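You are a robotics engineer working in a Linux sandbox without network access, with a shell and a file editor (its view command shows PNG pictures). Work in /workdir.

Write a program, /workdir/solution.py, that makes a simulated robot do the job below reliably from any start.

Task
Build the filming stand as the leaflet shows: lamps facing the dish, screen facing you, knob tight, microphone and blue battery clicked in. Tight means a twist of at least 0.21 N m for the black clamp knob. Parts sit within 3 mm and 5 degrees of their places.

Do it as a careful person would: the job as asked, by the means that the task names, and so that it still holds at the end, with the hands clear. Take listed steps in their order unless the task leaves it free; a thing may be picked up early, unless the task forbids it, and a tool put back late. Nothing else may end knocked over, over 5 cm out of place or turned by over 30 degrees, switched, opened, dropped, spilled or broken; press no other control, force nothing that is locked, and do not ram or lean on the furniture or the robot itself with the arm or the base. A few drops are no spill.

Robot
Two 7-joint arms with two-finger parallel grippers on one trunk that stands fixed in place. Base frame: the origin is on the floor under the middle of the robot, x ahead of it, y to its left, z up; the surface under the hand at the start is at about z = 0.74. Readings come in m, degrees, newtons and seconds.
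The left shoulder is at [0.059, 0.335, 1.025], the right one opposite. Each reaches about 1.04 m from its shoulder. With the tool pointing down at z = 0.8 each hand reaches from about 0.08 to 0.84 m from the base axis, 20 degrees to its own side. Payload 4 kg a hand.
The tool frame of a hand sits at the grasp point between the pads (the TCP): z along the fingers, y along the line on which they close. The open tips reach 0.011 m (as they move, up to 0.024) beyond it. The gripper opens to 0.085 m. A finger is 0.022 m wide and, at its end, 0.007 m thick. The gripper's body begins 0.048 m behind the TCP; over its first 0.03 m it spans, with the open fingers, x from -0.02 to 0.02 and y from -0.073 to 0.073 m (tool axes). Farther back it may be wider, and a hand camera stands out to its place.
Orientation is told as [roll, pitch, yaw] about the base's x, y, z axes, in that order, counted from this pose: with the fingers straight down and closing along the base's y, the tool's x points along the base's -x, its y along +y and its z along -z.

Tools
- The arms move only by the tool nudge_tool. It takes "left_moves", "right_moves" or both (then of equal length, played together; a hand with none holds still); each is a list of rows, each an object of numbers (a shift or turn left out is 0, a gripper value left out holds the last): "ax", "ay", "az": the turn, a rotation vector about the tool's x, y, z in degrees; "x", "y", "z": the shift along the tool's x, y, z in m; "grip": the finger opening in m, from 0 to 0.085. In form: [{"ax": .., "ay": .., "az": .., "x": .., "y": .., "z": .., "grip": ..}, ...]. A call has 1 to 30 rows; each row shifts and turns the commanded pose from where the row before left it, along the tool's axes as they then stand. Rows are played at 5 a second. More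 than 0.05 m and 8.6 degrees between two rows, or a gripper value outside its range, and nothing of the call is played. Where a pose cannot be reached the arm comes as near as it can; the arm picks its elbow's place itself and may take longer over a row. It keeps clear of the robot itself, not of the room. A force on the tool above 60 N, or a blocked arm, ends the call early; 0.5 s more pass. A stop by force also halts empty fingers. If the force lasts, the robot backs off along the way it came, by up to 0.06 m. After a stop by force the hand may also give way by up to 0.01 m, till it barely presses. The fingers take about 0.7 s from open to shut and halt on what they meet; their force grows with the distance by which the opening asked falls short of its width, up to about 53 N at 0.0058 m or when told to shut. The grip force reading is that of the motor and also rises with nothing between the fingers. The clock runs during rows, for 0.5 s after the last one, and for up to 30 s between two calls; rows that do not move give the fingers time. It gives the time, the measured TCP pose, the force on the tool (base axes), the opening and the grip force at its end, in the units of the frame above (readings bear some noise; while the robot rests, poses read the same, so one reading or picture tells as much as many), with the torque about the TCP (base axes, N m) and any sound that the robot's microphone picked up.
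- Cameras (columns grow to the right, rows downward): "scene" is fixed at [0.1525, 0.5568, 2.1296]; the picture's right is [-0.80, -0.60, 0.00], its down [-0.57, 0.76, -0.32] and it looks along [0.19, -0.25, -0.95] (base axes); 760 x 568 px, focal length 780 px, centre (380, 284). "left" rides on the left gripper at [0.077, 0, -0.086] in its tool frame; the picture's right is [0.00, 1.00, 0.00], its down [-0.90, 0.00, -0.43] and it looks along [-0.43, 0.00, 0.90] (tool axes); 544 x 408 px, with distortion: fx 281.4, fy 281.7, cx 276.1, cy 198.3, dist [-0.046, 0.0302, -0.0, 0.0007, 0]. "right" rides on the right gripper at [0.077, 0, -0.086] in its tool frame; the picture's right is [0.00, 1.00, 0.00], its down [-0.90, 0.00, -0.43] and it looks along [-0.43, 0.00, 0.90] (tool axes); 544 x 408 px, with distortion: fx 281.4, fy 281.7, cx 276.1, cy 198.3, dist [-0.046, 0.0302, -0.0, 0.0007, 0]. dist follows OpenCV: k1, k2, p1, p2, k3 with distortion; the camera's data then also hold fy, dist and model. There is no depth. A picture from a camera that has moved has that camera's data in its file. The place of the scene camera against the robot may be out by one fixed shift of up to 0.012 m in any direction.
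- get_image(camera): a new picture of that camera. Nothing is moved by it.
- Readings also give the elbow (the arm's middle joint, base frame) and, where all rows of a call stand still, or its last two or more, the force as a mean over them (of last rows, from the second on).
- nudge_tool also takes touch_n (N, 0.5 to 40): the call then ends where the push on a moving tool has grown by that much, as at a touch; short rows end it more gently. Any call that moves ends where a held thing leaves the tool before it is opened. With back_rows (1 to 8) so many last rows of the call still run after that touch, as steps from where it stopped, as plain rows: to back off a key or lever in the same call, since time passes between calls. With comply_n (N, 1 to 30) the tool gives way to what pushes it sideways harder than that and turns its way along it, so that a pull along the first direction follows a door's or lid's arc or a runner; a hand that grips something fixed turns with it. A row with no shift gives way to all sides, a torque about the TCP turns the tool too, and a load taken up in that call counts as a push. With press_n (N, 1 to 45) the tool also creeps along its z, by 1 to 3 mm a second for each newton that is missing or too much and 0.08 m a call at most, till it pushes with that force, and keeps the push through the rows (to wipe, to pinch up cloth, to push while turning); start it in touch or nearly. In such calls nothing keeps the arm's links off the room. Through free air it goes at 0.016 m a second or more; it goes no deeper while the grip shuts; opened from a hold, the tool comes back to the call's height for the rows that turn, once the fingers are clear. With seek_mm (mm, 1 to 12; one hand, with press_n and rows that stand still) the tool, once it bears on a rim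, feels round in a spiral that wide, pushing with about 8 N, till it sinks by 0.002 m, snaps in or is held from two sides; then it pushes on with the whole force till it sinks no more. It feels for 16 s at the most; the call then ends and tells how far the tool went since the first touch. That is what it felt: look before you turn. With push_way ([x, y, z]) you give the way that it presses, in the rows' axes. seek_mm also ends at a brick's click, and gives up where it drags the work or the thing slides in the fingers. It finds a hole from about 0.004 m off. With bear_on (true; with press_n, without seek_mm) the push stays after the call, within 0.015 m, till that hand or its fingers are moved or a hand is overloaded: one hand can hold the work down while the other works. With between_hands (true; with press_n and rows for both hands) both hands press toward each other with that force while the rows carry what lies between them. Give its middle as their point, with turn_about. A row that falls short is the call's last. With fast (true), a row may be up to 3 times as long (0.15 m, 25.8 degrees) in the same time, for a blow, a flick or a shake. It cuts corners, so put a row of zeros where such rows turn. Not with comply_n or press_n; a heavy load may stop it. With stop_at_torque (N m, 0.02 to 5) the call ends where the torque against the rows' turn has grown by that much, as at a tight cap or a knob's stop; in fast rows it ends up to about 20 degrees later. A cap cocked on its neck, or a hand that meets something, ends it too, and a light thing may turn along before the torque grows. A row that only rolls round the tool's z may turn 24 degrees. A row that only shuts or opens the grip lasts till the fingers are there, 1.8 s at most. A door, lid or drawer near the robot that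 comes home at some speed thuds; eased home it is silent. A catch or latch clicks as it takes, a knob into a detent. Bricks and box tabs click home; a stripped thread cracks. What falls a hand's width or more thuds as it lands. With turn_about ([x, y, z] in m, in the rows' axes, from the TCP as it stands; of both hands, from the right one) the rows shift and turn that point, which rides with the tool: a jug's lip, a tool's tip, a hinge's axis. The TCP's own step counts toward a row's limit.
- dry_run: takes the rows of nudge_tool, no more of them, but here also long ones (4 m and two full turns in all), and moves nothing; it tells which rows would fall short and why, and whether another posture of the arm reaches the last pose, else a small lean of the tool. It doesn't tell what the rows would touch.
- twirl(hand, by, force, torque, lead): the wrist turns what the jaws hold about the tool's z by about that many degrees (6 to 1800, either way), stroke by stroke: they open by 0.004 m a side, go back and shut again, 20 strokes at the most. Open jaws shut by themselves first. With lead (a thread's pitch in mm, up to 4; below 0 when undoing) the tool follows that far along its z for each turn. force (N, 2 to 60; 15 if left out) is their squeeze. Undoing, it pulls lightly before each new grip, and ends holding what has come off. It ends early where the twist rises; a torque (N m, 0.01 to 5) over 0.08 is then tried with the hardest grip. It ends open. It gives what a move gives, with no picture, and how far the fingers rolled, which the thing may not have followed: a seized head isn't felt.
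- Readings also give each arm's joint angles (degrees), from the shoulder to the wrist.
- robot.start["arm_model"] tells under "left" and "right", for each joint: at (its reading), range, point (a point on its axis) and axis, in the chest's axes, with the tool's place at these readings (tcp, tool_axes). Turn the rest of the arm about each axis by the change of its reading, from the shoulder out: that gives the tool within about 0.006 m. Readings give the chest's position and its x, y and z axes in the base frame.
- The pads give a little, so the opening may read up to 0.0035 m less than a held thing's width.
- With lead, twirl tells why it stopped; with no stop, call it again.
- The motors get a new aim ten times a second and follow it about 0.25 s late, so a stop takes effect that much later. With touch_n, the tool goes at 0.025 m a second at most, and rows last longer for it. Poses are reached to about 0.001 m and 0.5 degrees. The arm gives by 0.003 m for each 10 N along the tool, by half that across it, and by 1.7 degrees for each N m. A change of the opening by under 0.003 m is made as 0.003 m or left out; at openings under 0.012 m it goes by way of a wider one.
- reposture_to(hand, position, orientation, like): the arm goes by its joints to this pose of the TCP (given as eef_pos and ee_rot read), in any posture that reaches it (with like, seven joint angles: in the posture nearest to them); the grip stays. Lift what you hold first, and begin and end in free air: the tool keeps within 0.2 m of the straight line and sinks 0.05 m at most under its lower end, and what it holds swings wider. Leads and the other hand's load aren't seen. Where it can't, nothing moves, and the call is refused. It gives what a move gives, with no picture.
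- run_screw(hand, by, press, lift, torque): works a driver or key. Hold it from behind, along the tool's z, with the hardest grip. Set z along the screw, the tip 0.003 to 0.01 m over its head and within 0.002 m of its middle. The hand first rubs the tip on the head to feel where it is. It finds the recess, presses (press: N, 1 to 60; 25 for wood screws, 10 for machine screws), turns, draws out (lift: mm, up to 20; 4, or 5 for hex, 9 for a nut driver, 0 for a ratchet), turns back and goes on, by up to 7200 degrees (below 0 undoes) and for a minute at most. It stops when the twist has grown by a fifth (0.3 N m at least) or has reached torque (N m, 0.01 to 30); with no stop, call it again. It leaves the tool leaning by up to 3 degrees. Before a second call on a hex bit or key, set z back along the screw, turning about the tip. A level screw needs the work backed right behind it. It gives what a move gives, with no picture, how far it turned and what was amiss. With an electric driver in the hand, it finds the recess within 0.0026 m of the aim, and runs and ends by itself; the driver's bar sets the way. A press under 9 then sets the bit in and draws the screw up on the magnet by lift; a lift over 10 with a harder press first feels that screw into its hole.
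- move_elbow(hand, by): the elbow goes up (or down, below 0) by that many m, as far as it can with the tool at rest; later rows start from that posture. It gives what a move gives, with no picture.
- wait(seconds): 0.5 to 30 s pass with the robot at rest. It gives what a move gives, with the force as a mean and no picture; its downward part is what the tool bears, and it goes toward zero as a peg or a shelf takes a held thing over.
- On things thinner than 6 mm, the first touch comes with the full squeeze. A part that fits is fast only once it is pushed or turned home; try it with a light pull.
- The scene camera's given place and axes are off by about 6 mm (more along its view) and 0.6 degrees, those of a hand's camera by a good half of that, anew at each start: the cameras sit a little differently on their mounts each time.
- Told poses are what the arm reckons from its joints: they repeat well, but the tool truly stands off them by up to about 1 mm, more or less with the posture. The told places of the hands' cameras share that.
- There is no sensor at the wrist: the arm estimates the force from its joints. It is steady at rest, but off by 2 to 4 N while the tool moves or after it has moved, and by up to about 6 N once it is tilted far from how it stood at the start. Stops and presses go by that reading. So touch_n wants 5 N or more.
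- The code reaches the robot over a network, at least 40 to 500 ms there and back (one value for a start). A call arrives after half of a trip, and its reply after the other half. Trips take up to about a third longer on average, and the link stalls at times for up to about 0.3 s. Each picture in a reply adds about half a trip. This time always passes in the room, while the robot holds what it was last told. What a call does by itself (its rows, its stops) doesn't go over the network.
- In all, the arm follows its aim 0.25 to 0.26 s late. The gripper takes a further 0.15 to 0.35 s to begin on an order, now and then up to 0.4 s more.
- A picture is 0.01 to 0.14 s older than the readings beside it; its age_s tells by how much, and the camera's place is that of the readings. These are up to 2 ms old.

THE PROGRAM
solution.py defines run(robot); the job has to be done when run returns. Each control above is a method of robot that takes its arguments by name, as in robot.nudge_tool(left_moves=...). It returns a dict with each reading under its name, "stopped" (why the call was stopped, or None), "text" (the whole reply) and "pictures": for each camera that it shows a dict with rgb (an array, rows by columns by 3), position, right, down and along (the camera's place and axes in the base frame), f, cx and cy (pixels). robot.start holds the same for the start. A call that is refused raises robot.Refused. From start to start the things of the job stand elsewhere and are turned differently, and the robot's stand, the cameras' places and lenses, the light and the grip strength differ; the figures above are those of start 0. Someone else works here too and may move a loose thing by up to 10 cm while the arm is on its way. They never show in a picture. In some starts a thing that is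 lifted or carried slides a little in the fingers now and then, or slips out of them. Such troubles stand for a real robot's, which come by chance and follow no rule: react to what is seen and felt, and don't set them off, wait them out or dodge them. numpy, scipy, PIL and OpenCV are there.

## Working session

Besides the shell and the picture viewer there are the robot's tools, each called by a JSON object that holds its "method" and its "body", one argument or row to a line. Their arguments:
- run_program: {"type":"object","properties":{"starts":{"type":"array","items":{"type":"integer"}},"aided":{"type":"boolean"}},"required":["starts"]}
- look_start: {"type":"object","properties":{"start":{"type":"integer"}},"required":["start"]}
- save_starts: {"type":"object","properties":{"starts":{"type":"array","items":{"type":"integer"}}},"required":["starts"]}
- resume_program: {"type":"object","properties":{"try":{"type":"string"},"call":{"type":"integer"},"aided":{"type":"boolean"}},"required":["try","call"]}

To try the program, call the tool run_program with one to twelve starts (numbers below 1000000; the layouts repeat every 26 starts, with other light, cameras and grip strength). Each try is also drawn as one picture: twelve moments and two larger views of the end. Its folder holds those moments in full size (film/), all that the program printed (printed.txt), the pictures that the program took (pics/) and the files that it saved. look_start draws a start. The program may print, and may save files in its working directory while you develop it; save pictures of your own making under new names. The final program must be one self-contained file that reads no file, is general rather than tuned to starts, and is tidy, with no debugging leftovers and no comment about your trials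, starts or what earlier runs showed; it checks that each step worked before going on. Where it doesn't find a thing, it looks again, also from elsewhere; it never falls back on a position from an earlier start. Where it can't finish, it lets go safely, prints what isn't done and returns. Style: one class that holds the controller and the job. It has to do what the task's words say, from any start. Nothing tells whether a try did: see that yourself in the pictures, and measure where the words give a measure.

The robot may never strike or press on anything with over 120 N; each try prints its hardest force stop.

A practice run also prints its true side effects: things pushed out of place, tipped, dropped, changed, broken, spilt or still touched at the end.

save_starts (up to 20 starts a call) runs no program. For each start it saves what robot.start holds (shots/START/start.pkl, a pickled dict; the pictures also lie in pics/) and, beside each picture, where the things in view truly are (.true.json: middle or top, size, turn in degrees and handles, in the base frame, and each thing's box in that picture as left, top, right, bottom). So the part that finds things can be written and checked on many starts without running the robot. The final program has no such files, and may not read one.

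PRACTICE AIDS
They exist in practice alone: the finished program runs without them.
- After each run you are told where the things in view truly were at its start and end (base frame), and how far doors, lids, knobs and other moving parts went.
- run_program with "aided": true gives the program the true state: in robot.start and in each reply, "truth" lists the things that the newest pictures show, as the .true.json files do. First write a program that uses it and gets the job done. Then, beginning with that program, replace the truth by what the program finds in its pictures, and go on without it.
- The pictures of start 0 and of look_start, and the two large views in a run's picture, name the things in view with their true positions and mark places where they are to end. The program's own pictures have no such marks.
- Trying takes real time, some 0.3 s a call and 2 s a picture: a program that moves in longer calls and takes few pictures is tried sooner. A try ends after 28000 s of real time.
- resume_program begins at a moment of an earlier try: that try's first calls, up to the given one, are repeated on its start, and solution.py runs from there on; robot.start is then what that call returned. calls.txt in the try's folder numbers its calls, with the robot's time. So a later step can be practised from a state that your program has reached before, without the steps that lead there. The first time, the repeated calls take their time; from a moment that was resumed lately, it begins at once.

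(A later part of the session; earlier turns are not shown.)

```bash
cd /workdir && cat src/e_job.py | sed -n 1,520p
```

```text
# ---------------------------------------------------------------------------------------------
# The job.
# ---------------------------------------------------------------------------------------------

def leaflet_step(name, kind, host, seat, depth, clicks=False, press=(0, 0)):
    """A part's seat in its host, how deep it goes in and where on its top it is pushed home (millimetres)."""
    top = SHAPES[kind].corners[:, 2].max()
    return Record(name=name, kind=kind, host=host, seat=seat, depth=depth * MM, clicks=clicks,
                  press=np.array([press[0] * MM, press[1] * MM, top]))


STEPS = [
    leaflet_step('reflector card', 'card', 'base', at(0, 26, 15), 14),
    leaflet_step('dish', 'dish', 'base', at(0, -30, 15), 4),
    leaflet_step('monitor', 'monitor', 'base', at(-78, 72, 15), 20),
    leaflet_step('power bank', 'power bank', 'base', at(78, 72, 15), 20),
    leaflet_step('left stalk', 'stalk', 'base', at(-100, -30, 15), 25),
    leaflet_step('right stalk', 'stalk', 'base', at(100, -30, 15), 25),
    leaflet_step('left lamp', 'head', 'left stalk', at(3, 0, 70, 90), 20),
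    leaflet_step('right lamp', 'head', 'right stalk', at(-3, 0, 70, -90), 20),
    leaflet_step('left diffuser', 'diffuser', 'left lamp', at(0, -12.65, 4.5), 45.5),
    leaflet_step('right diffuser', 'diffuser', 'right lamp', at(0, -12.65, 4.5), 45.5),
    leaflet_step('left lamp battery', 'yellow battery', 'left lamp', at(0, 5, 28), 22),
    leaflet_step('right lamp battery', 'yellow battery', 'right lamp', at(0, 5, 28), 22),
    leaflet_step('column', 'column', 'base', at(0, 70, 15), 50),
    leaflet_step('boom', 'boom', 'column', at(0, -32.5, 146), 24, press=(0, 50)),
    leaflet_step('knob', 'knob', 'boom', at(0, 32.5, 32), 8),
    leaflet_step('microphone', 'microphone', 'boom', at(0, 80.3, 18), 14, clicks=True),
    leaflet_step('camera', 'camera', 'boom', at(0, -67.5, 4), 15),
    leaflet_step('windshield', 'windshield', 'microphone', at(0, 0, 35), 25),
    leaflet_step('blue battery', 'blue battery', 'camera', at(0, 0, 28), 19, clicks=True),
]
TRAYS = ('grey tray', 'beige tray')
HOLDERS = [('card', 'grey tray', at(-75, 35, 10)), ('monitor', 'grey tray', at(80, 35, 10)),
           ('column', 'grey tray', at(-105, 115, 10)), ('stalk', 'grey tray', at(-20, 115, 10)),
           ('stalk', 'grey tray', at(40, 115, 10)), ('diffuser', 'beige tray', at(-100, 110, 10)),
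           ('diffuser', 'beige tray', at(-10, 110, 10))]
SEARCH_ORDER = ['boom', 'dish', 'windshield', 'yellow battery', 'blue battery', 'monitor', 'head', 'camera',
                'microphone', 'knob', 'card', 'power bank', 'diffuser', 'column', 'stalk']
DARK_KINDS = ('head', 'camera', 'microphone', 'knob')  # these may be taken for one another
KNOB_PITCH, KNOB_TWIST = 1.25, 0.36
FACING_YAW = -90
BASE_LIFT = 0.02
HEAVIEST = 7  # newtons: a part's weight with the error of the force reading
GIVE = 0.3 * MM  # of the arm along the tool, for each newton

HANDS = ('left', 'right')
OTHER = {'left': 'right', 'right': 'left'}
SIDE = {'left': 1, 'right': -1}
EASY_POSTURES = {'left': [-38, 15, 0, 81, 0, 84, 126], 'right': [-22, 9, 0, 88, 0, 83, 118]}
ROOM = box_set([as_box(block(1100, 2400, 0, TABLE / MM, 750)), as_box(block(500, 1100, 0, 880, -80))])
WALL = box_set([as_box(block(2000, 200, 0, 2000, 500, -900))])  # counted from the middle of the work
FLAT = spreads(0.05, 4, 4, 0.2)
LEANING = spreads(1, 4, 4, 0.6)
SEATED = spreads(0.8, 1.5, 1.5, 0.3)


class StandBuilder:
    """Drives the robot, keeps track of where everything is, and works through the leaflet."""

    def __init__(self, robot):
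        self.robot, self.readings = robot, dict(robot.start)
        chest = pose(np.transpose(robot.start['chest axes']), robot.start['chest position'])
        self.arms = {hand: make_arm(robot.start['arm_model'][hand], chest) for hand in HANDS}
        self.tools = {hand: self.read_tool(hand) for hand in HANDS}
        self.told_mounts = {hand: [] for hand in HANDS}
        self.corrections = {hand: np.eye(4) for hand in HANDS}
        self.tried = {hand: [] for hand in HANDS}
        self.furniture, self.parts, self.built, self.held = {}, [], {}, {}
        self.unseen = box_set([as_box(block(900, 2000, 0, 975, 700))])
        self.edge, self.middle, self.clicked = None, 0.1, False

    # ----- The robot's state ------------------------------------------------------------------

    def read_tool(self, hand):
        roll, pitch, yaw = self.readings[f'{hand}_ee_rot']
        return pose(tool_rotation(yaw, pitch, roll), self.readings[f'{hand}_eef_pos'])

    def set_tool(self, hand, tool):
        self.tools[hand] = tool
        if hand in self.held:
            self.held[hand].pose = tool @ inverse(self.held[hand].grasp.pose)

    def joints(self, hand):
        return np.array(self.readings[f'{hand}_joint angles'], float)

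    def opening(self, hand):
        return float(np.clip(self.readings[f'{hand}_width'], 0, OPEN))

    def call(self, control, **arguments):
        try:
            reply = getattr(self.robot, control)(**arguments)
        except self.robot.Refused as refusal:
            raise RuntimeError(f'{control} was refused: {refusal}') from refusal
        self.readings.update(reply)
        self.clicked |= any(sound in str(reply.get('heard')) for sound in ('click', 'snap'))
        for hand in HANDS:
            self.set_tool(hand, self.read_tool(hand))
        return reply

    def spans(self, hand, grasp):
        """Whether the fingers squeeze and stand as they do in this grasp."""
        least = 0 if grasp.shut else max(0.3 * grasp.width, grasp.width - 0.007)
        return self.opening(hand) > least and self.readings[f'{hand}_grasp_force'] > 1.5

    def check_hold(self, hand):
        """Raises if the hand should hold a part and its fingers have shut further than that allows."""
        part = self.held.get(hand)
        if part and not self.spans(hand, part.grasp):
            part.doubtful, part.grasp.width = True, max(self.opening(hand), 0.005)
            if self.spans(hand, part.grasp):
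                raise RuntimeError(f'the {part.kind} has turned in the {hand} hand')
            del self.held[hand]
            raise RuntimeError(f'the {part.kind} slipped out of the {hand} hand')

    # ----- What stands where --------------------------------------------------------------------

    def things(self, *without):
        everything = [*self.furniture.values(), *self.parts]
        return [thing for thing in everything if thing.pose is not None and not any(thing is other for other in without)]

    def known(self, *without):
        return [(thing.shape, thing.pose) for thing in self.things(*without)]

    def scenery(self, *without):
        """The boxes of the ground (table and plates) and of everything that stands on it."""
        ground, others = [ROOM], [self.unseen, placed(WALL, pose(position=self.middle * EY))]
        for thing in self.things(*without):
            boxes = placed(thing.shape.hull, thing.pose)
            plates = int(thing.shape.floor > 0)
            ground.append(some(boxes, slice(plates)))
            others.append(some(boxes, slice(plates, None)))
        return joined(ground), joined(others)

    def arm_boxes(self, hand):
        return arm_boxes(self.arms[hand], self.joints(hand), self.tools[hand], self.opening(hand))

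    def obstacles(self, hand):
        return joined([*self.scenery(self.held.get(hand)), self.arm_boxes(OTHER[hand])])

    def body(self, hand):
        """The boxes of the hand and of what it holds, in the tool frame."""
        part = self.held.get(hand)
        return loaded_hand(part.shape, part.grasp) if part else hand_boxes(self.opening(hand))

    def add_part(self, kind, t):
        self.parts.append(Record(kind=kind, shape=SHAPES[kind], pose=t, doubtful=t is None, grasp=None, jammed=False, keyed=False))
        return self.parts[-1]

    def is_loose(self, part):
        return not any(part is other for other in [*self.built.values(), *self.held.values()])

    def move_stand(self, name, t):
        """Notes a new pose for a built part; whatever is built on it goes along."""
        change = t @ inverse(self.built[name].pose)
        for step in STEPS:
            if step.host == name and step.name in self.built:
                self.move_stand(step.name, change @ self.built[step.name].pose)
        self.built[name].pose = t

    # ----- Moving -----------------------------------------------------------------------------

    def play_together(self, rows, **options):
        """Plays equally many rows for each of some hands and tells why they were stopped, if they were."""
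        stopped = None
        for first in range(0, max(map(len, rows.values()), default=0), 30):
            if not stopped:
                stopped = self.call('nudge_tool', **{f'{hand}_moves': rows[hand][first:first + 30] for hand in rows}, **options)['stopped']
        return stopped

    def play(self, hand, rows, **options):
        stopped = self.play_together({hand: rows}, **options)
        self.check_hold(hand)
        return stopped

    def shift_to(self, hand, goal, step=0.02, opening=None):
        """A short straight move through free air; a hand that starts from a push may need a second go."""
        rows = [] if opening is None else [{'grip': opening}]
        for _ in range(2):
            stopped = self.play(hand, rows + rows_along(self.tools[hand], straight_way(self.tools[hand], goal, step, 6)) + [{}])
            short = np.linalg.norm(goal[:3, 3] - self.tools[hand][:3, 3])
            if stopped or short < 0.004:
                break
        if stopped or short > 0.008:
            raise RuntimeError(f'the {hand} hand did not arrive: {stopped or "it fell short"}')

    def feel_to(self, hand, goal, force=8):
        """A slow straight move that ends at a touch; tells by how much it fell short."""
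        self.play(hand, rows_along(self.tools[hand], straight_way(self.tools[hand], goal, 0.004, 1.5)), touch_n=force)
        return np.linalg.norm(goal[:3, 3] - self.tools[hand][:3, 3])

    def grip(self, hand, opening):
        self.call('nudge_tool', **{f'{hand}_moves': [{'grip': opening}, {}]})

    def let_go(self, hand):
        part = self.held.pop(hand)
        self.grip(hand, best_opening(part.grasp.width, self.tools[hand], *self.scenery(part)))

    def rise(self, hand, least=0.03):
        """Goes straight up until the hand and its load are clear of everything."""
        goal = cleared(self.body(hand), self.tools[hand], joined(self.scenery(self.held.get(hand))), least)
        self.shift_to(hand, goal, 0.012 if hand in self.held else 0.025)

    def route(self, hand, goals, margins=(0.02,)):
        """A route to the first of the goals that has one, with the widest of the margins that allows one; or None."""
        task = self.body(hand), self.obstacles(hand)
        routes = (plan_route(self.arms[hand], self.joints(hand), self.tools[hand], goal, *task, margin) for margin in margins for goal in goals)
        return next(filter(None, routes), None)

    def way_out(self, hand):
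        """A route to the resting pose, or else to some pose high at the arm's own side; or None."""
        rest, now = self.rest_pose(hand), self.tools[hand][:3, :3]
        goals = [pose(r, rest[:3, 3] + shift) for shift in (0, (0.1, -0.2 * SIDE[hand], 0.03))
                 for r in (rest[:3, :3], swing(now[:, 2], -EZ) @ now, now)]
        return self.route(hand, goals, (0.02, 0.012, 0.007))

    def rest_joints(self, hand):
        arm, easy = self.arms[hand], np.array(EASY_POSTURES[hand], float)
        return followed(arm, easy, straight_way(forward(arm, easy[None])[0][0], self.rest_pose(hand)))[-1]

    def resting_boxes(self, hand):
        return arm_boxes(self.arms[hand], self.rest_joints(hand), self.rest_pose(hand), OPEN)

    def route_from_rest(self, hand, goal, body, obstacles, margin=0.02):
        """The route that the arm would take from its resting posture, or None."""
        return plan_route(self.arms[hand], self.rest_joints(hand), self.rest_pose(hand), goal, body, obstacles, margin)

    def follow(self, hand, route):
        loaded = hand in self.held
        pace, rows = (0.04, 8.2) if loaded else (0.07, 17), []
        for start, end, long_way in route.legs:
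            if np.abs(start - end).max() > 1e-6:
                rows += rows_along(start, straight_way(start, end, *pace, long_way)) + [{}]
        stopped = self.play(hand, rows + [{}], fast=not loaded)
        miss = inverse(route.legs[-1][1]) @ self.tools[hand]
        if stopped or np.linalg.norm(miss[:3, 3]) > 0.012 or angle_of(miss) > 6:
            raise RuntimeError(f'the {hand} hand did not arrive: {stopped or "it fell short"}')
        if elbow_swivel(self.arms[hand], self.joints(hand)) > 28:
            self.call('move_elbow', hand=hand, by=0.3)

    def travel(self, hand, goal):
        """Takes the hand to a pose clear of things, by way of its resting posture if need be."""
        route = self.route(hand, [goal], (0.02, 0.015))
        if route is None:
            self.unwind(hand)
            route = self.route(hand, [goal], (0.02, 0.015, 0.012))
        if route is None:
            raise RuntimeError(f'there is no way for the {hand} hand')
        self.follow(hand, route)

    def unwind(self, hand):
        """Brings the arm back to an easy posture at its side."""
        route, arm = self.way_out(hand), self.arms[hand]
        if route:
            self.follow(hand, route)
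        else:
            self.shift_to(hand, shifted(self.tools[hand], max(1.1 - self.tools[hand][2, 3], 0) * EZ), 0.03)
        way = joint_way(arm, self.joints(hand), self.rest_joints(hand), self.body(hand), self.obstacles(hand))
        if way is None:
            raise RuntimeError(f'the {hand} arm has no room to unwind')
        for joints, tool in zip(way, forward(arm, way)[0]):
            angles = Rotation.from_matrix(tool[:3, :3] @ DOWN).as_euler('xyz', degrees=True)
            self.call('reposture_to', hand=hand, position=tool[:3, 3].tolist(), orientation=angles.tolist(), like=joints.tolist())
            self.check_hold(hand)

    def rest_pose(self, hand):
        return pose(tool_rotation(90 * SIDE[hand]), (0.41, self.middle + 0.53 * SIDE[hand], 1.07))

    def rest(self, hand):
        if np.linalg.norm(self.tools[hand][:3, 3] - self.rest_pose(hand)[:3, 3]) > 0.03:
            self.travel(hand, self.rest_pose(hand))
        if np.abs(self.joints(hand) - self.rest_joints(hand)).max() > 70:
            self.unwind(hand)

    def freest_first(self):
        """The hands in the order in which they can leave: an empty one first, and one that the other doesn't hem in."""
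        return sorted(HANDS, key=lambda hand: (self.way_out(hand) is None, hand in self.held))

    # ----- Looking ----------------------------------------------------------------------------

    def view_of(self, hand, picture):
        told = camera_pose(picture)
        self.told_mounts[hand].append(inverse(self.read_tool(hand)) @ told)
< truncated lines 286-292 >
...a=hand)['pictures'][hand])

    def look_at(self, hand, target, distance, sights=(-EZ,), yaw=None):
        """A list with a view of a point, taken roughly along one of the sights; empty if there is no way to take one."""
        if self.opening(hand) < OPEN - 0.005:
            self.grip(hand, OPEN)
        arm, body, obstacles = self.arms[hand], hand_boxes(OPEN), self.obstacles(hand)
        tools = np.concatenate([viewpoints(target, distance * more) for more in (1, 1.25)])
        like = self.tools[hand][:3, :3] if yaw is None else tool_rotation(yaw, -10)
        ways = tools[:, :3, :3] @ SIGHT
        costs = (0.7 * strain(arm, tools) + (np.min([angle_between(ways, sight) for sight in sights], 0) / 14) ** 2
                 + (angle_of(like.T @ tools[:, :3, :3]) / (70 if yaw is None else 20)) ** 2
                 + 2 * (np.arange(len(tools)) >= len(STANCES)))
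        if yaw is None:
            costs += 8 * boxes_hide(obstacles, target - distance * ways, target - 0.03 * ways, -2 * MM)
        order = cheapest(costs, 500)
        order = order[box_gaps(body, tools[order], obstacles) > 0.021]
        for tool in best_distinct(ANY_TOOL, tools[order], -costs[order], 0.04, 12):
            route = self.route(hand, [tool])
            if route and (not self.held or plan_route(arm, route.joints, tool, self.rest_pose(hand), body, obstacles)):
                self.follow(hand, route)
                return [self.look(hand)]
        return []

    def look_round(self, target, distance, count=3, slant=28):
        """Views of a point from several sides, by the hand on its side."""
        hand = 'left' if target[1] > 0.02 else 'right'
        self.rest(OTHER[hand])
        ways = turn(EZ, CHANCE.uniform(-20, 20) + (np.arange(count) - (count - 1) / 2) * 270 / count) @ turn(EY, -slant) @ -EZ
        return [view for way in ways for view in self.look_at(hand, target, distance, [way])]

    def survey(self, offset=0):
        """Views of both trays, of the table round them and of the base."""
        views = []
        for hand, tray in zip(HANDS, (self.furniture['grey tray'], self.furniture['beige tray'])):
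            self.rest(OTHER[hand])
            for k in range(4):
                yaw = SIDE[hand] * (25 + 85 * k + offset)
                for side in (-1, 1) if k < 2 else (1, -1):
                    views += self.look_at(hand, tray.pose[:3, 3] + 0.02 * EX + side * 0.14 * turn(EZ, yaw) @ EX, 0.35, yaw=yaw)
                if k < 3:
                    views += self.look_at(hand, self.built['base'].pose[:3, 3], 0.3, yaw=yaw + 20 * SIDE[hand])
        return views

    def work_area(self):
        """Two corners of the part of the table where the kit may lie."""
        trays = np.array([self.furniture[name].pose[:2, 3] for name in TRAYS])
        return np.array([self.edge, trays[:, 1].min() - 0.36]), trays.max(0) + (0.33, 0.33)

    def find_furniture(self):
        """Finds the trays, the base and the leaflet from high above, and returns the views."""
        views = [self.view_of(hand, self.robot.start['pictures'][hand]) for hand in HANDS]
        for yaw, pitch, out in ((25, 0, 0.2), (15, -25, 0.22), (70, -10, 0.3), (25, 10, 0.4)):
            for hand in HANDS:
                wrist = pose(tool_rotation(SIDE[hand] * yaw, pitch), (0.45, 0.05 + SIDE[hand] * out, 1.42))
                self.travel(hand, wrist @ at(z=310))
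                views.append(self.look(hand))
            if len(views) < 6:
                continue
            for name in ('beige tray', 'grey tray', 'base', 'leaflet'):
                if name not in self.furniture and (name != 'leaflet' or len(self.furniture) == 3):
                    middle = np.mean([thing.pose[:2, 3] for thing in self.things()] or [0], 0)
                    t = (search_leaflet(views, self.known(), middle + (0.26, 0)) if name == 'leaflet'
                         else search_board(SHAPES[name], views, self.known(), (0.3, -0.7), (0.95, 0.8)))
                    if t is not None:
                        self.furniture[name] = Record(kind=name, shape=SHAPES[name], pose=t, doubtful=False, grasp=None)
            if len(self.furniture) == 4:
                self.built['base'] = self.furniture['base']
                self.middle = np.mean([self.furniture[name].pose[1, 3] for name in TRAYS])
                return views
        raise RuntimeError('the trays, the base and the leaflet were not all found')

    def find_everything(self):
        """Surveys the table, calibrates the cameras on the trays and the base, and finds the parts."""
        views = self.find_furniture()
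        expected = [(kind, self.furniture[tray].pose @ place) for kind, tray, place in HOLDERS]
        self.unseen = joined([box_set([as_box(block(900, 2000, 0, 865, 700))])] + [placed(SHAPES[kind].hull, t) for kind, t in expected])
        views += self.survey()
        calibrate(views, [self.furniture[name] for name in ('base', 'grey tray', 'beige tray')], self.corrections, self.known()[3:])
        leaflet, middle = self.furniture['leaflet'], self.built['base'].pose[:3, 3]
        again = search_leaflet(views, self.known(leaflet), leaflet.pose[:2, 3])
        leaflet.pose = leaflet.pose if again is None else again
        self.edge = table_edge(views, (0.2, middle[1] - 0.45), (middle[0], middle[1] + 0.45))
        for kind, tray, place in HOLDERS:
            shape, t = SHAPES[kind], self.furniture[tray].pose @ place
            guesses = scattered(shape, np.array([t, t @ at(yaw=180)]), 100, 0.002, SLIDING)
            near = best_views(views, apply(t, shape.middle), 8)
            found = best_of(shape, fits_from(shape, guesses, near, self.known(), MM, ON_TABLE, spreads(0.02, 3, 2, 0.02)))
            self.add_part(kind, found.pose if is_plausible(found) and pose_distances(shape, found.pose[None], t)[0] < 2.1 * shape.radius else None)
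        for kind in SEARCH_ORDER:
            while sum(part.kind == kind for part in self.parts) < sum(step.kind == kind for step in STEPS):
                self.add_part(kind, None)
        self.find_parts([part for part in self.parts if part.pose is None], views)

    def find_parts(self, parts, views):
        """Searches the whole table for parts, those that show beyond doubt first, and looks closer at the others."""
        results = {}
        for part in parts:
            part.pose = None
        for good_enough in (is_certain, is_plausible):
            for k, part in sorted(enumerate(parts), key=lambda item: SEARCH_ORDER.index(item[1].kind)):
                if part.pose is None:
                    results[k] = self.find_in(part, views, *self.work_area(), good_enough)
        self.unseen = box_set([])
        for k, found in results.items():
            if found and not is_settled(found):
                self.look_closer(parts[k])

    def find_in(self, part, views, low, high, good_enough=is_plausible):
        """Searches the views for a part between two corners of the table, and notes what comes of it."""
        heights = TABLE + 0.007, TABLE + 0.007 + min(1.7 * part.shape.radius, 0.09)
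        found = search(part.shape, views, self.known(part), [*low, heights[0]], [*high, heights[1]], 1 if good_enough is is_certain else 2)
        found = found if found and good_enough(found) else None
        part.pose, part.doubtful = found and found.pose, not found
        return found

    def look_closer(self, part):
        """Makes sure of a part's pose from near by."""
        middle = apply(part.pose, part.shape.middle)
        views = self.look_round(middle, 0.17 + part.shape.radius, slant=33)
        if len(views) > 1:
            found = fit_at(part.shape, middle, views, self.known(part))
            again = judged(part.shape, fitted(part.shape, part.pose, views, self.known(part)), views, self.known(part))
            found = max((found, laid_flat(part.shape, again, views, self.known(part))), key=lambda result: result.evidence)
            good = is_plausible(found) and found.edges > 0.42 and not is_buried(part.shape, found.pose, self.known(part))
            part.pose, part.doubtful = found.pose if good else None, not good

    def find_again(self, part):
        """Looks for a part that may not be where it was: first there and near there, then on the whole table."""
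        if part.pose is not None:
            middle, others = apply(part.pose, part.shape.middle), self.known(part)
            was, part.doubtful = part.pose, True
            views = self.look_round((middle + (*middle[:2], TABLE)) / 2, 0.3, 4, 24)
            still = judged(part.shape, fitted(part.shape, was, views, others, spreads(2, 3, 3, 2), 3), views, others)
            found = self.find_in(part, views, np.maximum(middle[:2] - 0.2, self.work_area()[0]), middle[:2] + 0.2)
            elsewhere = found is None or pose_distances(part.shape, found.pose[None], was)[0] > 2 * part.shape.radius
            if is_plausible(still) and still.edges > 0.45 and (elsewhere or still.evidence > found.evidence):
                part.pose, part.doubtful = laid_flat(part.shape, still, views, others).pose, False
            elif found and not is_settled(found):
                self.look_closer(part)
        alike = [other for other in self.parts if other.kind in DARK_KINDS and self.is_loose(other)]
        for offset, parts in ((25, [part]), (50, alike if part.kind in DARK_KINDS else [part])):
            if part.doubtful:
                self.find_parts(parts, self.survey(offset))
        if part.doubtful:
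            raise RuntimeError(f'the {part.kind} is nowhere to be seen')

    def see_held(self, hand, views):
        """Measures how the held part sits between the pads, and tells whether that is about as it was thought.

        One view can only confirm and refine the pose; it takes two to follow a part that has slid.
        """
        part, tool, alone = self.held[hand], self.tools[hand], len(views) == 1
        axes, pads = tool[:3, :3], apply(tool, 0.01 * EZ)
        freedom = np.diag([0.0, 1, 0, 1, 0, 1]) @ np.kron(np.eye(2), axes.T) @ across_sight(views, apply(part.pose, part.shape.middle))
        belief = spreads(2 if part.kind == 'dish' else 0.5, 2, 0.9 * len(views), 0.4, axes[:, [2, 0, 1]])
        found = refitted(part.shape, part.pose, views, self.known(part), belief, [0.007] if alone else [0.003, 0.007, 0.014], freedom, pads)
        unlike = found.due > 60 and found.edges < (0.15 if part.kind == FOAM else 0.3)
        if alone and (unlike or found.moved > 0.004):
            return False
        if unlike:
            raise RuntimeError(f'the {part.kind} does not sit in the hand as it should')
        if found.edges > 0.25:
            part.pose, part.grasp.pose = found.pose, inverse(found.pose) @ tool
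        return found.moved < 0.007

    def see_stand(self, view, host):
        """Measures the base, and the built part that is to take the next one."""
        for name in dict.fromkeys(('base', host)):
            thing = self.built[name]
            belief, freedom = (spreads(0.02, 1, 2, 0.02), ON_TABLE) if name == 'base' else (SEATED, np.diag([0.2, 0.2, 0.3, 1, 1, 0]))
            found = refitted(thing.shape, thing.pose, [view], self.known(thing), belief, [0.003], freedom)
            if found.edges > 0.3 and found.due > 100:
                self.move_stand(name, found.pose)
            elif found.edges < 0.2 and found.due > 500 and name == 'base':
                thing.doubtful = True
                raise RuntimeError('the base is not where it was')

    def find_base_again(self):
        """Looks for the base where it was and round there."""
        base = self.built['base']
        views = self.look_round(base.pose[:3, 3], 0.36, 3, 22)
        others = [(thing.shape, thing.pose) for thing in self.things() if self.is_loose(thing)]
        guesses = scattered(base.shape, base.pose[None], 3000, 0.05, np.diag([0, 0, 0.6, 1, 1, 0]))
        was, results = base.pose, []
        for t in (was, best_of(base.shape, fits_from(base.shape, guesses, views, others, 0.015, ON_TABLE, STANDING)).pose):
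            self.move_stand('base', t)
            results.append(refitted(base.shape, t, views, self.known(base), STANDING, [0.003], ON_TABLE))
        found = max(results, key=lambda result: result.edges)
        base.doubtful = found.edges < 0.25
        self.move_stand('base', was if base.doubtful else found.pose)
        if base.doubtful:
            raise RuntimeError('the base was not found again')

    # ----- Planning how to take a part ------------------------------------------------------------

    def joints_after(self, hand, joints, part, grasp, tools, obstacles, loaded=False):
        """An arm's joints after it has come down on each tool pose in turn, with the part from the first on; or None."""
        arm, carrying = self.arms[hand], loaded_hand(part.shape, grasp)
        now, aside = forward(arm, joints[None])[0][0], self.resting_boxes(OTHER[hand])
        for tool in tools:
            about = obstacles if loaded else joined([obstacles, placed(part.shape.hull, tool @ inverse(grasp.pose))])
            body = carrying if loaded else hand_boxes(OPEN)
            above, after = cleared(body, tool, about), cleared(carrying, tool, obstacles)
            down = straight_way(above, tool, 0.01)
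            if box_gaps(hand_boxes(min(grasp.width + PLAY, OPEN)), down, obstacles).min() < 0.5 * MM:
                return None
            route = plan_route(arm, joints, now, above, body, joined([about, aside]))
            track = route and followed(arm, route.joints, np.concatenate([down[::3], straight_way(tool, after, 0.03)]))
            if track is None:
                return None
            joints, now, loaded = track[-1], after, True
        return joints

    def can_go(self, hand, *task):
        """Whether an arm can do that from where it is, or else from its resting posture."""
        return any(self.joints_after(hand, joints, *task) is not None for joints in (self.joints(hand), self.rest_joints(hand)))

    def can_pass(self, giver, part, first, second, poses, obstacles):
        """Whether the giver can take a part from the first pose to the second, and the other hand from there to the third."""
        start, meeting, goal = poses
        taker, arm = OTHER[giver], self.arms[giver]
        joints = self.joints_after(giver, self.rest_joints(giver), part, first, [start @ first.pose, meeting @ first.pose], obstacles)
        track = None if joints is None else followed(arm, joints, (meeting @ first.pose)[None])
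        if track is None:
            return False
        holding = [arm_boxes(arm, track[0], meeting @ first.pose, first.width), placed(part.shape.hull, meeting)]
        route = self.route_from_rest(taker, meeting @ second.pose @ STEP_BACK, hand_boxes(OPEN), joined([obstacles, *holding]), 0.023)
        track = route and followed(self.arms[taker], route.joints, (meeting @ second.pose)[None])
```

```bash
cd /workdir && sed -n 520,860p src/e_job.py
```

```text
        track = route and followed(self.arms[taker], route.joints, (meeting @ second.pose)[None])
        return track is not None and self.joints_after(taker, track[0], part, second, [goal @ second.pose], obstacles, True) is not None

    def plan_transfer(self, part, goals, extra, usable=None, without=()):
        """How to get a part to one of the goal poses: with one hand, or by passing it to the other; or None."""
        grasps, (ground, others) = grasps_of(part.kind), self.scenery(part, *without)
        obstacles, starts = joined([ground, others]), part.pose[None]
        if part.shape.folds == ROUND:
            level = np.cross(EZ, part.pose[:3, 2]) + 1e-6 * EY
            starts = nearest_alike(part.shape, part.pose, pose(np.stack([np.cross(level, part.pose[:3, 2]), level, part.pose[:3, 2]], 1))) @ part.shape.symmetries
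        picks = grasp_options(self.arms, part.shape, grasps, starts, ground, others, 70, 45)
        if not any(np.isfinite(costs).any() for costs in picks.costs.values()):
            return None
        places = grasp_options(self.arms, part.shape, grasps, goals, ground, others, 62, 28)
        for hand in HANDS:
            picks.costs[hand] += grasps.cost[:, None] + 0.4 * (angle_of(inverse(self.tools[hand]) @ picks.tools) / 180) ** 2
            picks.costs[hand] += sum(0.7 + 3 * are_alike(picks.tools, tool, 25) for tool in self.tried[hand])
            places.costs[hand] += extra + (0 if usable is None else np.where(usable, 0, np.inf)[:, None])
        passing = None
        for _ in range(40):
            totals = {hand: picks.costs[hand].min(1) + places.costs[hand].min(1) for hand in HANDS}
            hand = min(HANDS, key=lambda h: totals[h].min())
            g = np.argmin(totals[hand])
            if totals[hand][g] > 7 and passing is None:
                passing = self.plan_passing(part, grasps, starts, goals, picks, places, obstacles) or False
            if not np.isfinite(totals[hand][g]) or (passing and passing.cost < totals[hand][g]):
                break
            s, grasp = np.argmin(picks.costs[hand][g]), chosen(grasps, g)
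            p = np.argmin(places.costs[hand][g] + 0.6 * (angle_of(inverse(starts[s]) @ goals) / 180) ** 2)
            if self.can_go(hand, part, grasp, [picks.tools[g, s], places.tools[g, p]], obstacles):
                return Record(cost=totals[hand][g], hand=hand, grasp=grasp, start=starts[s], goal=goals[p], second=None)
            failed, k = (places, p) if self.can_go(hand, part, grasp, [picks.tools[g, s]], obstacles) else (picks, s)
            failed.costs[hand][are_alike(failed.tools, failed.tools[g, k])] = np.inf
        return passing or None

    def plan_passing(self, part, grasps, starts, goals, picks, places, obstacles):
        """A plan in which one hand lifts the part and the other takes it over in the air, or None."""
        pairs = []
        for giver in HANDS:
            costs = picks.costs[giver].min(1), places.costs[OTHER[giver]].min(1) + grasps.cost
            pairs += [(cost, giver, a, b) for cost, a, b in itertools.islice(grasp_pairs(grasps, *costs, opposed, 0.004), 10)]
        for cost, giver, a, b in sorted(pairs)[:10]:
            taker, first, second = OTHER[giver], chosen(grasps, a), chosen(grasps, b)
            s, p = np.argmin(picks.costs[giver][a]), np.argmin(places.costs[taker][b])
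            for meeting in meeting_poses(self.arms, {giver: first, taker: second}, part.shape, obstacles)[:4]:
                if self.can_pass(giver, part, first, second, (starts[s], meeting, goals[p]), obstacles):
                    return Record(cost=cost + 4, hand=giver, grasp=first, start=starts[s], goal=goals[p], second=second, meeting=meeting)
        return None

    def spare_places(self, part, most=30):
        """Poses in which the part would lie flat on a free patch of a tray, and what each costs."""
        grid = grid_between((-0.12, -0.12, 0), (0.12, 0.12, 0), (0.03, 0.03, 1)).reshape(-1, 3)
        spots = np.vstack([apply(self.furniture[name].pose, grid + SHAPES[name].floor * EZ) for name in TRAYS])
        r = turn(EZ, np.arange(0, 360, 30)) @ levelled(part.shape, part.pose)
        lying = pose(r, -((part.shape.corners - part.shape.middle) @ r[0, 2]).min() * EZ - r @ part.shape.middle)
        goals = shifted(lying, spots[:, None]).reshape(-1, 4, 4)
        gaps = box_gaps(part.shape.hull, goals, self.scenery(part)[1], 0.05)
        middles = np.repeat(spots, len(r), 0)
        rim = np.tile(np.repeat(np.abs(grid).max(1), len(r)), 2) + 0.8 * part.shape.radius - 0.13
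        costs = (((0.05 - gaps) / 0.02) ** 2 + (np.maximum(rim, 0) / 0.02) ** 2
                 + 3 * np.linalg.norm(middles - part.pose[:3, 3], axis=1)
                 + (np.maximum(0.24 - np.abs(middles[:, 1] - self.built['base'].pose[1, 3]), 0) / 0.03) ** 2)
        best = cheapest(np.where(gaps > 0.01, costs, np.inf), most)
        return goals[best], costs[best]

    # ----- Taking, passing and putting down -------------------------------------------------------

    def shut_on(self, hand, kind, grasp):
        self.grip(hand, grasp.shut)
        if not self.spans(hand, grasp) or self.opening(hand) > grasp.width + 0.005:
            self.grip(hand, min(grasp.width + 0.016, OPEN))
            raise RuntimeError(f'the {hand} hand did not get hold of the {kind}')

    def close_on(self, hand, part, grasp):
        """Shuts the fingers on a part and notes how it is held."""
        self.shut_on(hand, part.kind, grasp)
        short = (inverse(part.pose @ grasp.pose) @ self.tools[hand])[:3, 3] * (1, 0, 1)
        part.grasp = Record(**{**vars(grasp), 'pose': grasp.pose @ pose(position=short)})
        part.doubtful, self.held[hand] = False, part

    def reach_round(self, hand, part, grasp):
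        """Looks at a part from above and comes down round it."""
        if self.opening(hand) < OPEN - 0.005:
            self.grip(hand, OPEN)
        above = cleared(hand_boxes(OPEN), part.pose @ grasp.pose, joined(self.scenery()))
        self.travel(hand, above)
        view, part.doubtful = self.look(hand), True
        belief, freedom = (FLAT, ON_TABLE) if lean_of(part.shape, part.pose) < 0.5 else (LEANING, np.diag([0.2, 0.2, 1, 1, 1, 0]))
        found = refitted(part.shape, part.pose, [view], self.known(part), belief, [0.003], freedom)
        if found.edges < 0.33 or found.colours < 0.25 or found.moved > 0.008:
            raise RuntimeError(f'the {part.kind} is not as it was')
        part.pose = found.pose
        tool = part.pose @ grasp.pose
        opening = best_opening(grasp.width, tool, *self.scenery(part))
        self.shift_to(hand, shifted(tool, (above[2, 3] - tool[2, 3]) * EZ), opening=opening)
        if self.feel_to(hand, tool) > 0.004:
            raise RuntimeError(f'the {hand} hand met something on its way down to the {part.kind}')

    def fit_across(self, part, view):
        """A held part's pose as one view shows it, at about the distance at which it is thought to be."""
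        freedom = np.diag([0.3, 0.3, 0.3, 1, 1, 1]) @ across_sight([view], apply(part.pose, part.shape.middle))
        return refitted(part.shape, part.pose, [view], self.known(part), spreads(1, 1, 0.8, 0.8), [0.002], freedom)

    def pass_over(self, giver, plan):
        """Holds the part out, and lets the other hand take it."""
        part, taker = self.held[giver], OTHER[giver]
        self.travel(giver, plan.meeting @ part.grasp.pose)
        if self.opening(taker) < OPEN - 0.005:
            self.grip(taker, OPEN)
        self.travel(taker, part.pose @ plan.second.pose @ STEP_BACK)
        own, view = self.look(giver), self.look(taker)
        if not self.see_held(giver, [own]) or self.fit_across(part, view).edges < 0.45:
            self.see_held(giver, [own, view])
        found = self.fit_across(part, view)
        if found.edges > 0.3:
            part.grasp.pose = inverse(found.pose) @ self.tools[giver]
            part.pose = found.pose
        tool = part.pose @ plan.second.pose
        self.shift_to(taker, tool @ STEP_BACK, opening=min(plan.second.width + 0.014, OPEN))
        width = part.grasp.width
        try:
            if self.feel_to(taker, tool) > 0.004:
                raise RuntimeError(f'the {taker} hand could not reach round the {part.kind}')
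            self.check_hold(giver)
            self.close_on(taker, part, plan.second)
        except RuntimeError:
            self.shift_to(taker, tool @ STEP_BACK, 0.012)
            raise
        del self.held[giver]
        self.grip(giver, min(width + 0.014, OPEN))
        self.shift_to(giver, self.tools[giver] @ STEP_BACK, 0.012)
        self.check_hold(taker)
        self.rest(giver)

    def take(self, part, plan):
        """Grips a part as planned, and returns the hand."""
        part.pose = plan.start
        self.tried[plan.hand].append(plan.start @ plan.grasp.pose)
        self.rest(OTHER[plan.hand])
        self.reach_round(plan.hand, part, plan.grasp)
        self.close_on(plan.hand, part, plan.grasp)
        return plan.hand

    def lift(self, hand):
        """Lifts what the hand has gripped, unless a first pull shows it to be far heavier than any part."""
        part, start = self.held[hand], self.tools[hand]
        self.play(hand, rows_along(start, straight_way(start, shifted(start, 0.008 * EZ), 0.004)) + [{}])
        if self.readings[f'{hand}_wrist_force'][2] < -HEAVIEST:
            self.shift_to(hand, start, 0.004)
            self.let_go(hand)
            part.doubtful = True
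            raise RuntimeError(f'the {part.kind} is held fast, or something else is in the {hand} hand')
        self.rise(hand, 0.022)

    def fetch(self, part, plan):
        """Carries out a plan as far as holding the part in the hand that is to place it, and returns that hand."""
        self.lift(self.take(part, plan))
        if plan.second is None:
            return plan.hand
        self.pass_over(plan.hand, plan)
        return OTHER[plan.hand]

    def put_down(self, hand, goal):
        part = self.held[hand]
        self.travel(hand, cleared(self.body(hand), goal @ part.grasp.pose, joined(self.scenery(part)), 0.06))
        self.feel_to(hand, shifted(goal @ part.grasp.pose, -0.025 * EZ), 6)
        self.let_go(hand)
        part.doubtful = True
        self.rise(hand, 0.05)

    def set_aside(self, part, plan=None):
        """Takes a part that is in the way, or lies badly, to a free patch of a tray."""
        plan = plan or self.plan_transfer(part, *self.spare_places(part))
        if plan is None:
            raise RuntimeError(f'the {part.kind} is in the way and cannot be moved')
        self.put_down(self.fetch(part, plan), plan.goal)
        self.find_again(part)
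        part.pose = nearest_alike(part.shape, part.pose, plan.goal)

    def free_hand(self, hand):
        """After a trouble: puts down what the hand holds, or else opens it, and takes it clear."""
        part = self.held.get(hand)
        if part:
            self.rise(hand, 0.01)
            goals, extra = self.spare_places(part)
            grasp = Record(**{name: np.array([value]) for name, value in vars(part.grasp).items()})
            options = grasp_options({hand: self.arms[hand]}, part.shape, grasp, goals, *self.scenery(part), 85, 45)
            costs, obstacles = options.costs[hand][0] + extra, joined(self.scenery(part))
            for k in cheapest(costs, 12):
                if self.can_go(hand, part, part.grasp, [options.tools[0, k]], obstacles, True):
                    return self.put_down(hand, goals[k])
            return self.put_down(hand, shifted(part.pose, apply(goals[0], part.shape.middle) - apply(part.pose, part.shape.middle)))
        if box_gaps(self.body(hand), self.tools[hand], joined(self.scenery()))[0] < 0.015:
            self.rise(hand)

    def clear_hands(self):
        """Frees the hands and takes them to their sides, as far as each will."""
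        for hand in self.freest_first():
            try:
                self.free_hand(hand)
                self.rest(hand)
            except RuntimeError as trouble:
                print(trouble)

    # ----- The leaflet's steps --------------------------------------------------------------------

    def base_amiss(self):
        """By how many degrees the base has to turn to face the robot."""
        return wrapped(FACING_YAW - heading(self.built['base'].pose[:3, 0]))

    def place_base(self):
        """Brings the base within easy reach, with its front to the robot."""
        base = self.built['base']
        target = np.array([max(self.edge + 0.115, min(base.pose[0, 3], 0.52)), self.middle])
        for _ in range(8):
            amiss = self.base_amiss()
            far = base.pose[0, 3] > target[0] + 0.04
            if abs(amiss) < 10 and not far:
                return
            plan = self.plan_base(target, amiss) or (far and self.plan_base(target, 0))
            if not plan:
                raise RuntimeError('there is no way to move the base')
            if abs(amiss) < 10 and base.pose[0, 3] - plan.way[-1, 0, 3] < 0.03:
                return
            if plan.blocking:
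                self.set_aside(plan.blocking[0])
            else:
                self.carry_base(plan)
                self.find_base_again()
        raise RuntimeError('the base did not come all the way')

    def plan_base(self, target, amiss):
        """The way for the base, a grasp for each hand and the loose parts that lie in that way; or None."""
        base, grasps = self.built['base'], grasps_of('base')
        fixed = joined(placed(thing.shape.hull, thing.pose) for thing in self.furniture.values() if thing is not base)
        loose = [part for part in self.parts if part.pose is not None]
        boxes = [placed(part.shape.hull, part.pose) for part in loose]
        lift, suiting = (BASE_LIFT, balanced) if abs(amiss) > 15 else (0, apart)
        way = base_way(base.pose, target, amiss, lift, base.shape.hull, fixed, joined(boxes))
        gaps = [box_gaps(base.shape.hull, way, one) for one in boxes]
        blocking = [part for part, gap in zip(loose, gaps) if gap.min() < min(MM, gap[0] - 2 * MM)]
        grasps = chosen(grasps, (grasps.cost < 0.6) & (grasps.pose[:, 2, 2] < -0.8) & (grasps.pose[:, 2, 3] > 0.041))
        options = grasp_options(self.arms, base.shape, grasps, way[[*range(0, len(way), 3), -1]], *self.scenery(base, *blocking), 45, 25)
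        costs = [options.costs[hand].mean(1) + 3 * grasps.cost + 1.5 * np.abs(grasps.pose[:, 0, 1]) for hand in HANDS]
        for _, *pair in itertools.islice(grasp_pairs(grasps, *costs, suiting, 0.025), 40):
            for order in (1, -1):
                holds = {hand: chosen(grasps, g) for hand, g in zip(HANDS[::order], pair[::order])}
                if self.can_carry(holds, way):
                    return Record(holds=holds, way=way, blocking=blocking)
        return None

    def can_carry(self, holds, way):
        """Whether the arms, one after the other, can get from their resting postures to the base and along its way."""
        scenery, arms = joined(self.scenery()), []
        for hand, hold in holds.items():
            tools, arm = way @ hold.pose, self.arms[hand]
            above = shifted(cleared(hand_boxes(OPEN), tools[0], scenery), 0.005 * EZ)
            route = self.route_from_rest(hand, above, hand_boxes(OPEN), joined([scenery, *[boxes[0] for boxes in arms]]), 0.025)
            track = route and followed(arm, route.joints, tools)
            if track is None:
                return False
            arms.append([arm_boxes(arm, joints, tool, hold.width + 0.022) for joints, tool in zip(track, tools)])
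        return all(box_gaps(one, np.eye(4), other)[0] > 0.005 for one, other in zip(*arms))

    def carry_base(self, plan):
        """Takes the base by two of its sockets, moves it along the planned way and lets go."""
        base = self.built['base']
        for hand in HANDS:
            self.unwind(hand)
        for hand, hold in plan.holds.items():
            self.reach_round(hand, base, hold)
        try:
            for hand in HANDS:
                self.shut_on(hand, 'base', plan.holds[hand])
            starts = dict(self.tools)
            way = shifted(plan.way, 0.2 * (plan.way[:, 2:3, 3] - plan.way[0, 2, 3]) * EZ)  # the arms sag under the load
            moves = np.concatenate([straight_way(a, b, 0.007, 3) for a, b in zip(way, way[1:])]) @ inverse(way[0])
            if self.play_together({hand: rows_along(starts[hand], moves @ starts[hand]) + [{}] for hand in HANDS}):
                holding = [hand for hand in HANDS if self.spans(hand, plan.holds[hand])]
                drops = {hand: (starts[hand][2, 3] - self.tools[hand][2, 3]) * np.linspace(0.1, 1, 10)[:, None] * EZ for hand in holding}
                self.play_together({hand: rows_along(self.tools[hand], shifted(self.tools[hand], drops[hand])) for hand in holding}, touch_n=20)
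            moved = self.tools['left'] @ inverse(starts['left']) @ base.pose
            base.pose = pose(turn(EZ, heading(moved[:3, 0])), [*moved[:2, 3], TABLE])
        finally:
            self.play_together({hand: [{'grip': plan.holds[hand].width + 0.018}, {}] for hand in HANDS})
        for hand in HANDS:
            self.rise(hand, 0.05)
        for hand in self.freest_first():
            self.unwind(hand)

    def seat_of(self, step):
        return self.built[step.host].pose @ step.seat

    def height_over_seat(self, part, step):
        """How far the part stands above its seat; infinite if it isn't in line with it."""
        local = inverse(self.seat_of(step)) @ nearest_alike(part.shape, part.pose, self.seat_of(step))
        return local[2, 3] if np.linalg.norm(local[:2, 3]) < 0.005 and angle_of(local) < 9 else np.inf

    def parts_for(self, step):
        """The loose parts of the step's kind; only the one at the seat, if one has been left there."""
        parts = [part for part in self.parts if part.kind == step.kind and self.is_loose(part)]
        shape, seat = SHAPES[step.kind], self.seat_of(step)
        there = [part for part in parts if part.pose is not None and box_gaps(shape.hull, part.pose, placed(shape.hull, seat))[0] < 0.01]
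        return there[:1] or parts

    def plan_step(self, step, detours=3):
        """The loose part that is the easiest to bring to the step's seat, and the plan; clears the way if need be."""
        parts, turns = self.parts_for(step), SHAPES[step.kind].symmetries
        goals = self.seat_of(step) @ (turns[turns[:, 2, 2] > 0] if parts[0].keyed else turns)
        extra, usable = np.zeros(len(goals)), None
        if step.kind == 'knob':
            poses = grasps_of('knob').pose
            usable = (poses[:, 2, 2] < -0.999) & (np.linalg.norm(poses[:, :2, 3], axis=1) < MM)
        elif step.depth > 0.012:
            goals = np.concatenate([goals, shifted(goals, (step.depth - 0.009) * EZ)])
            extra = np.r_[extra, extra + 1.5]
        planner = functools.partial(self.plan_transfer, goals=goals, extra=extra, usable=usable)
        seen = [part for part in parts if not part.doubtful]
        plans = sorted(((planner(part), part) for part in seen), key=lambda item: item[0].cost if item[0] else np.inf)
        for plan, part in plans:
            if plan and (plan.cost < 12 or detours == 0):
                return part, plan
            relay = detours and self.plan_relay(part, planner, plan.cost - 5 if plan else np.inf)
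            if relay:
                self.set_aside(part, relay)
                return self.plan_step(step, detours - 1)
            if plan:
                return part, plan
        for part in seen if detours else ():
            near = [other for other in self.parts if other is not part and other.pose is not None and self.is_loose(other)]
            near.sort(key=lambda other: box_gaps(other.shape.hull, other.pose, placed(part.shape.hull, part.pose), 0.1)[0])
            for other in near[:3]:
                if planner(part, without=[other]) or self.plan_transfer(part, *self.spare_places(part), without=[other]):
                    self.set_aside(other)
                    return self.plan_step(step, detours - 1)
        for part in parts:
            part.doubtful = True
        raise RuntimeError(f'there is no way to take a {step.kind} to its place')

    def plan_relay(self, part, planner, most):
        """A plan that lays the part down where the planner then finds a cheaper way for it, or None."""
```

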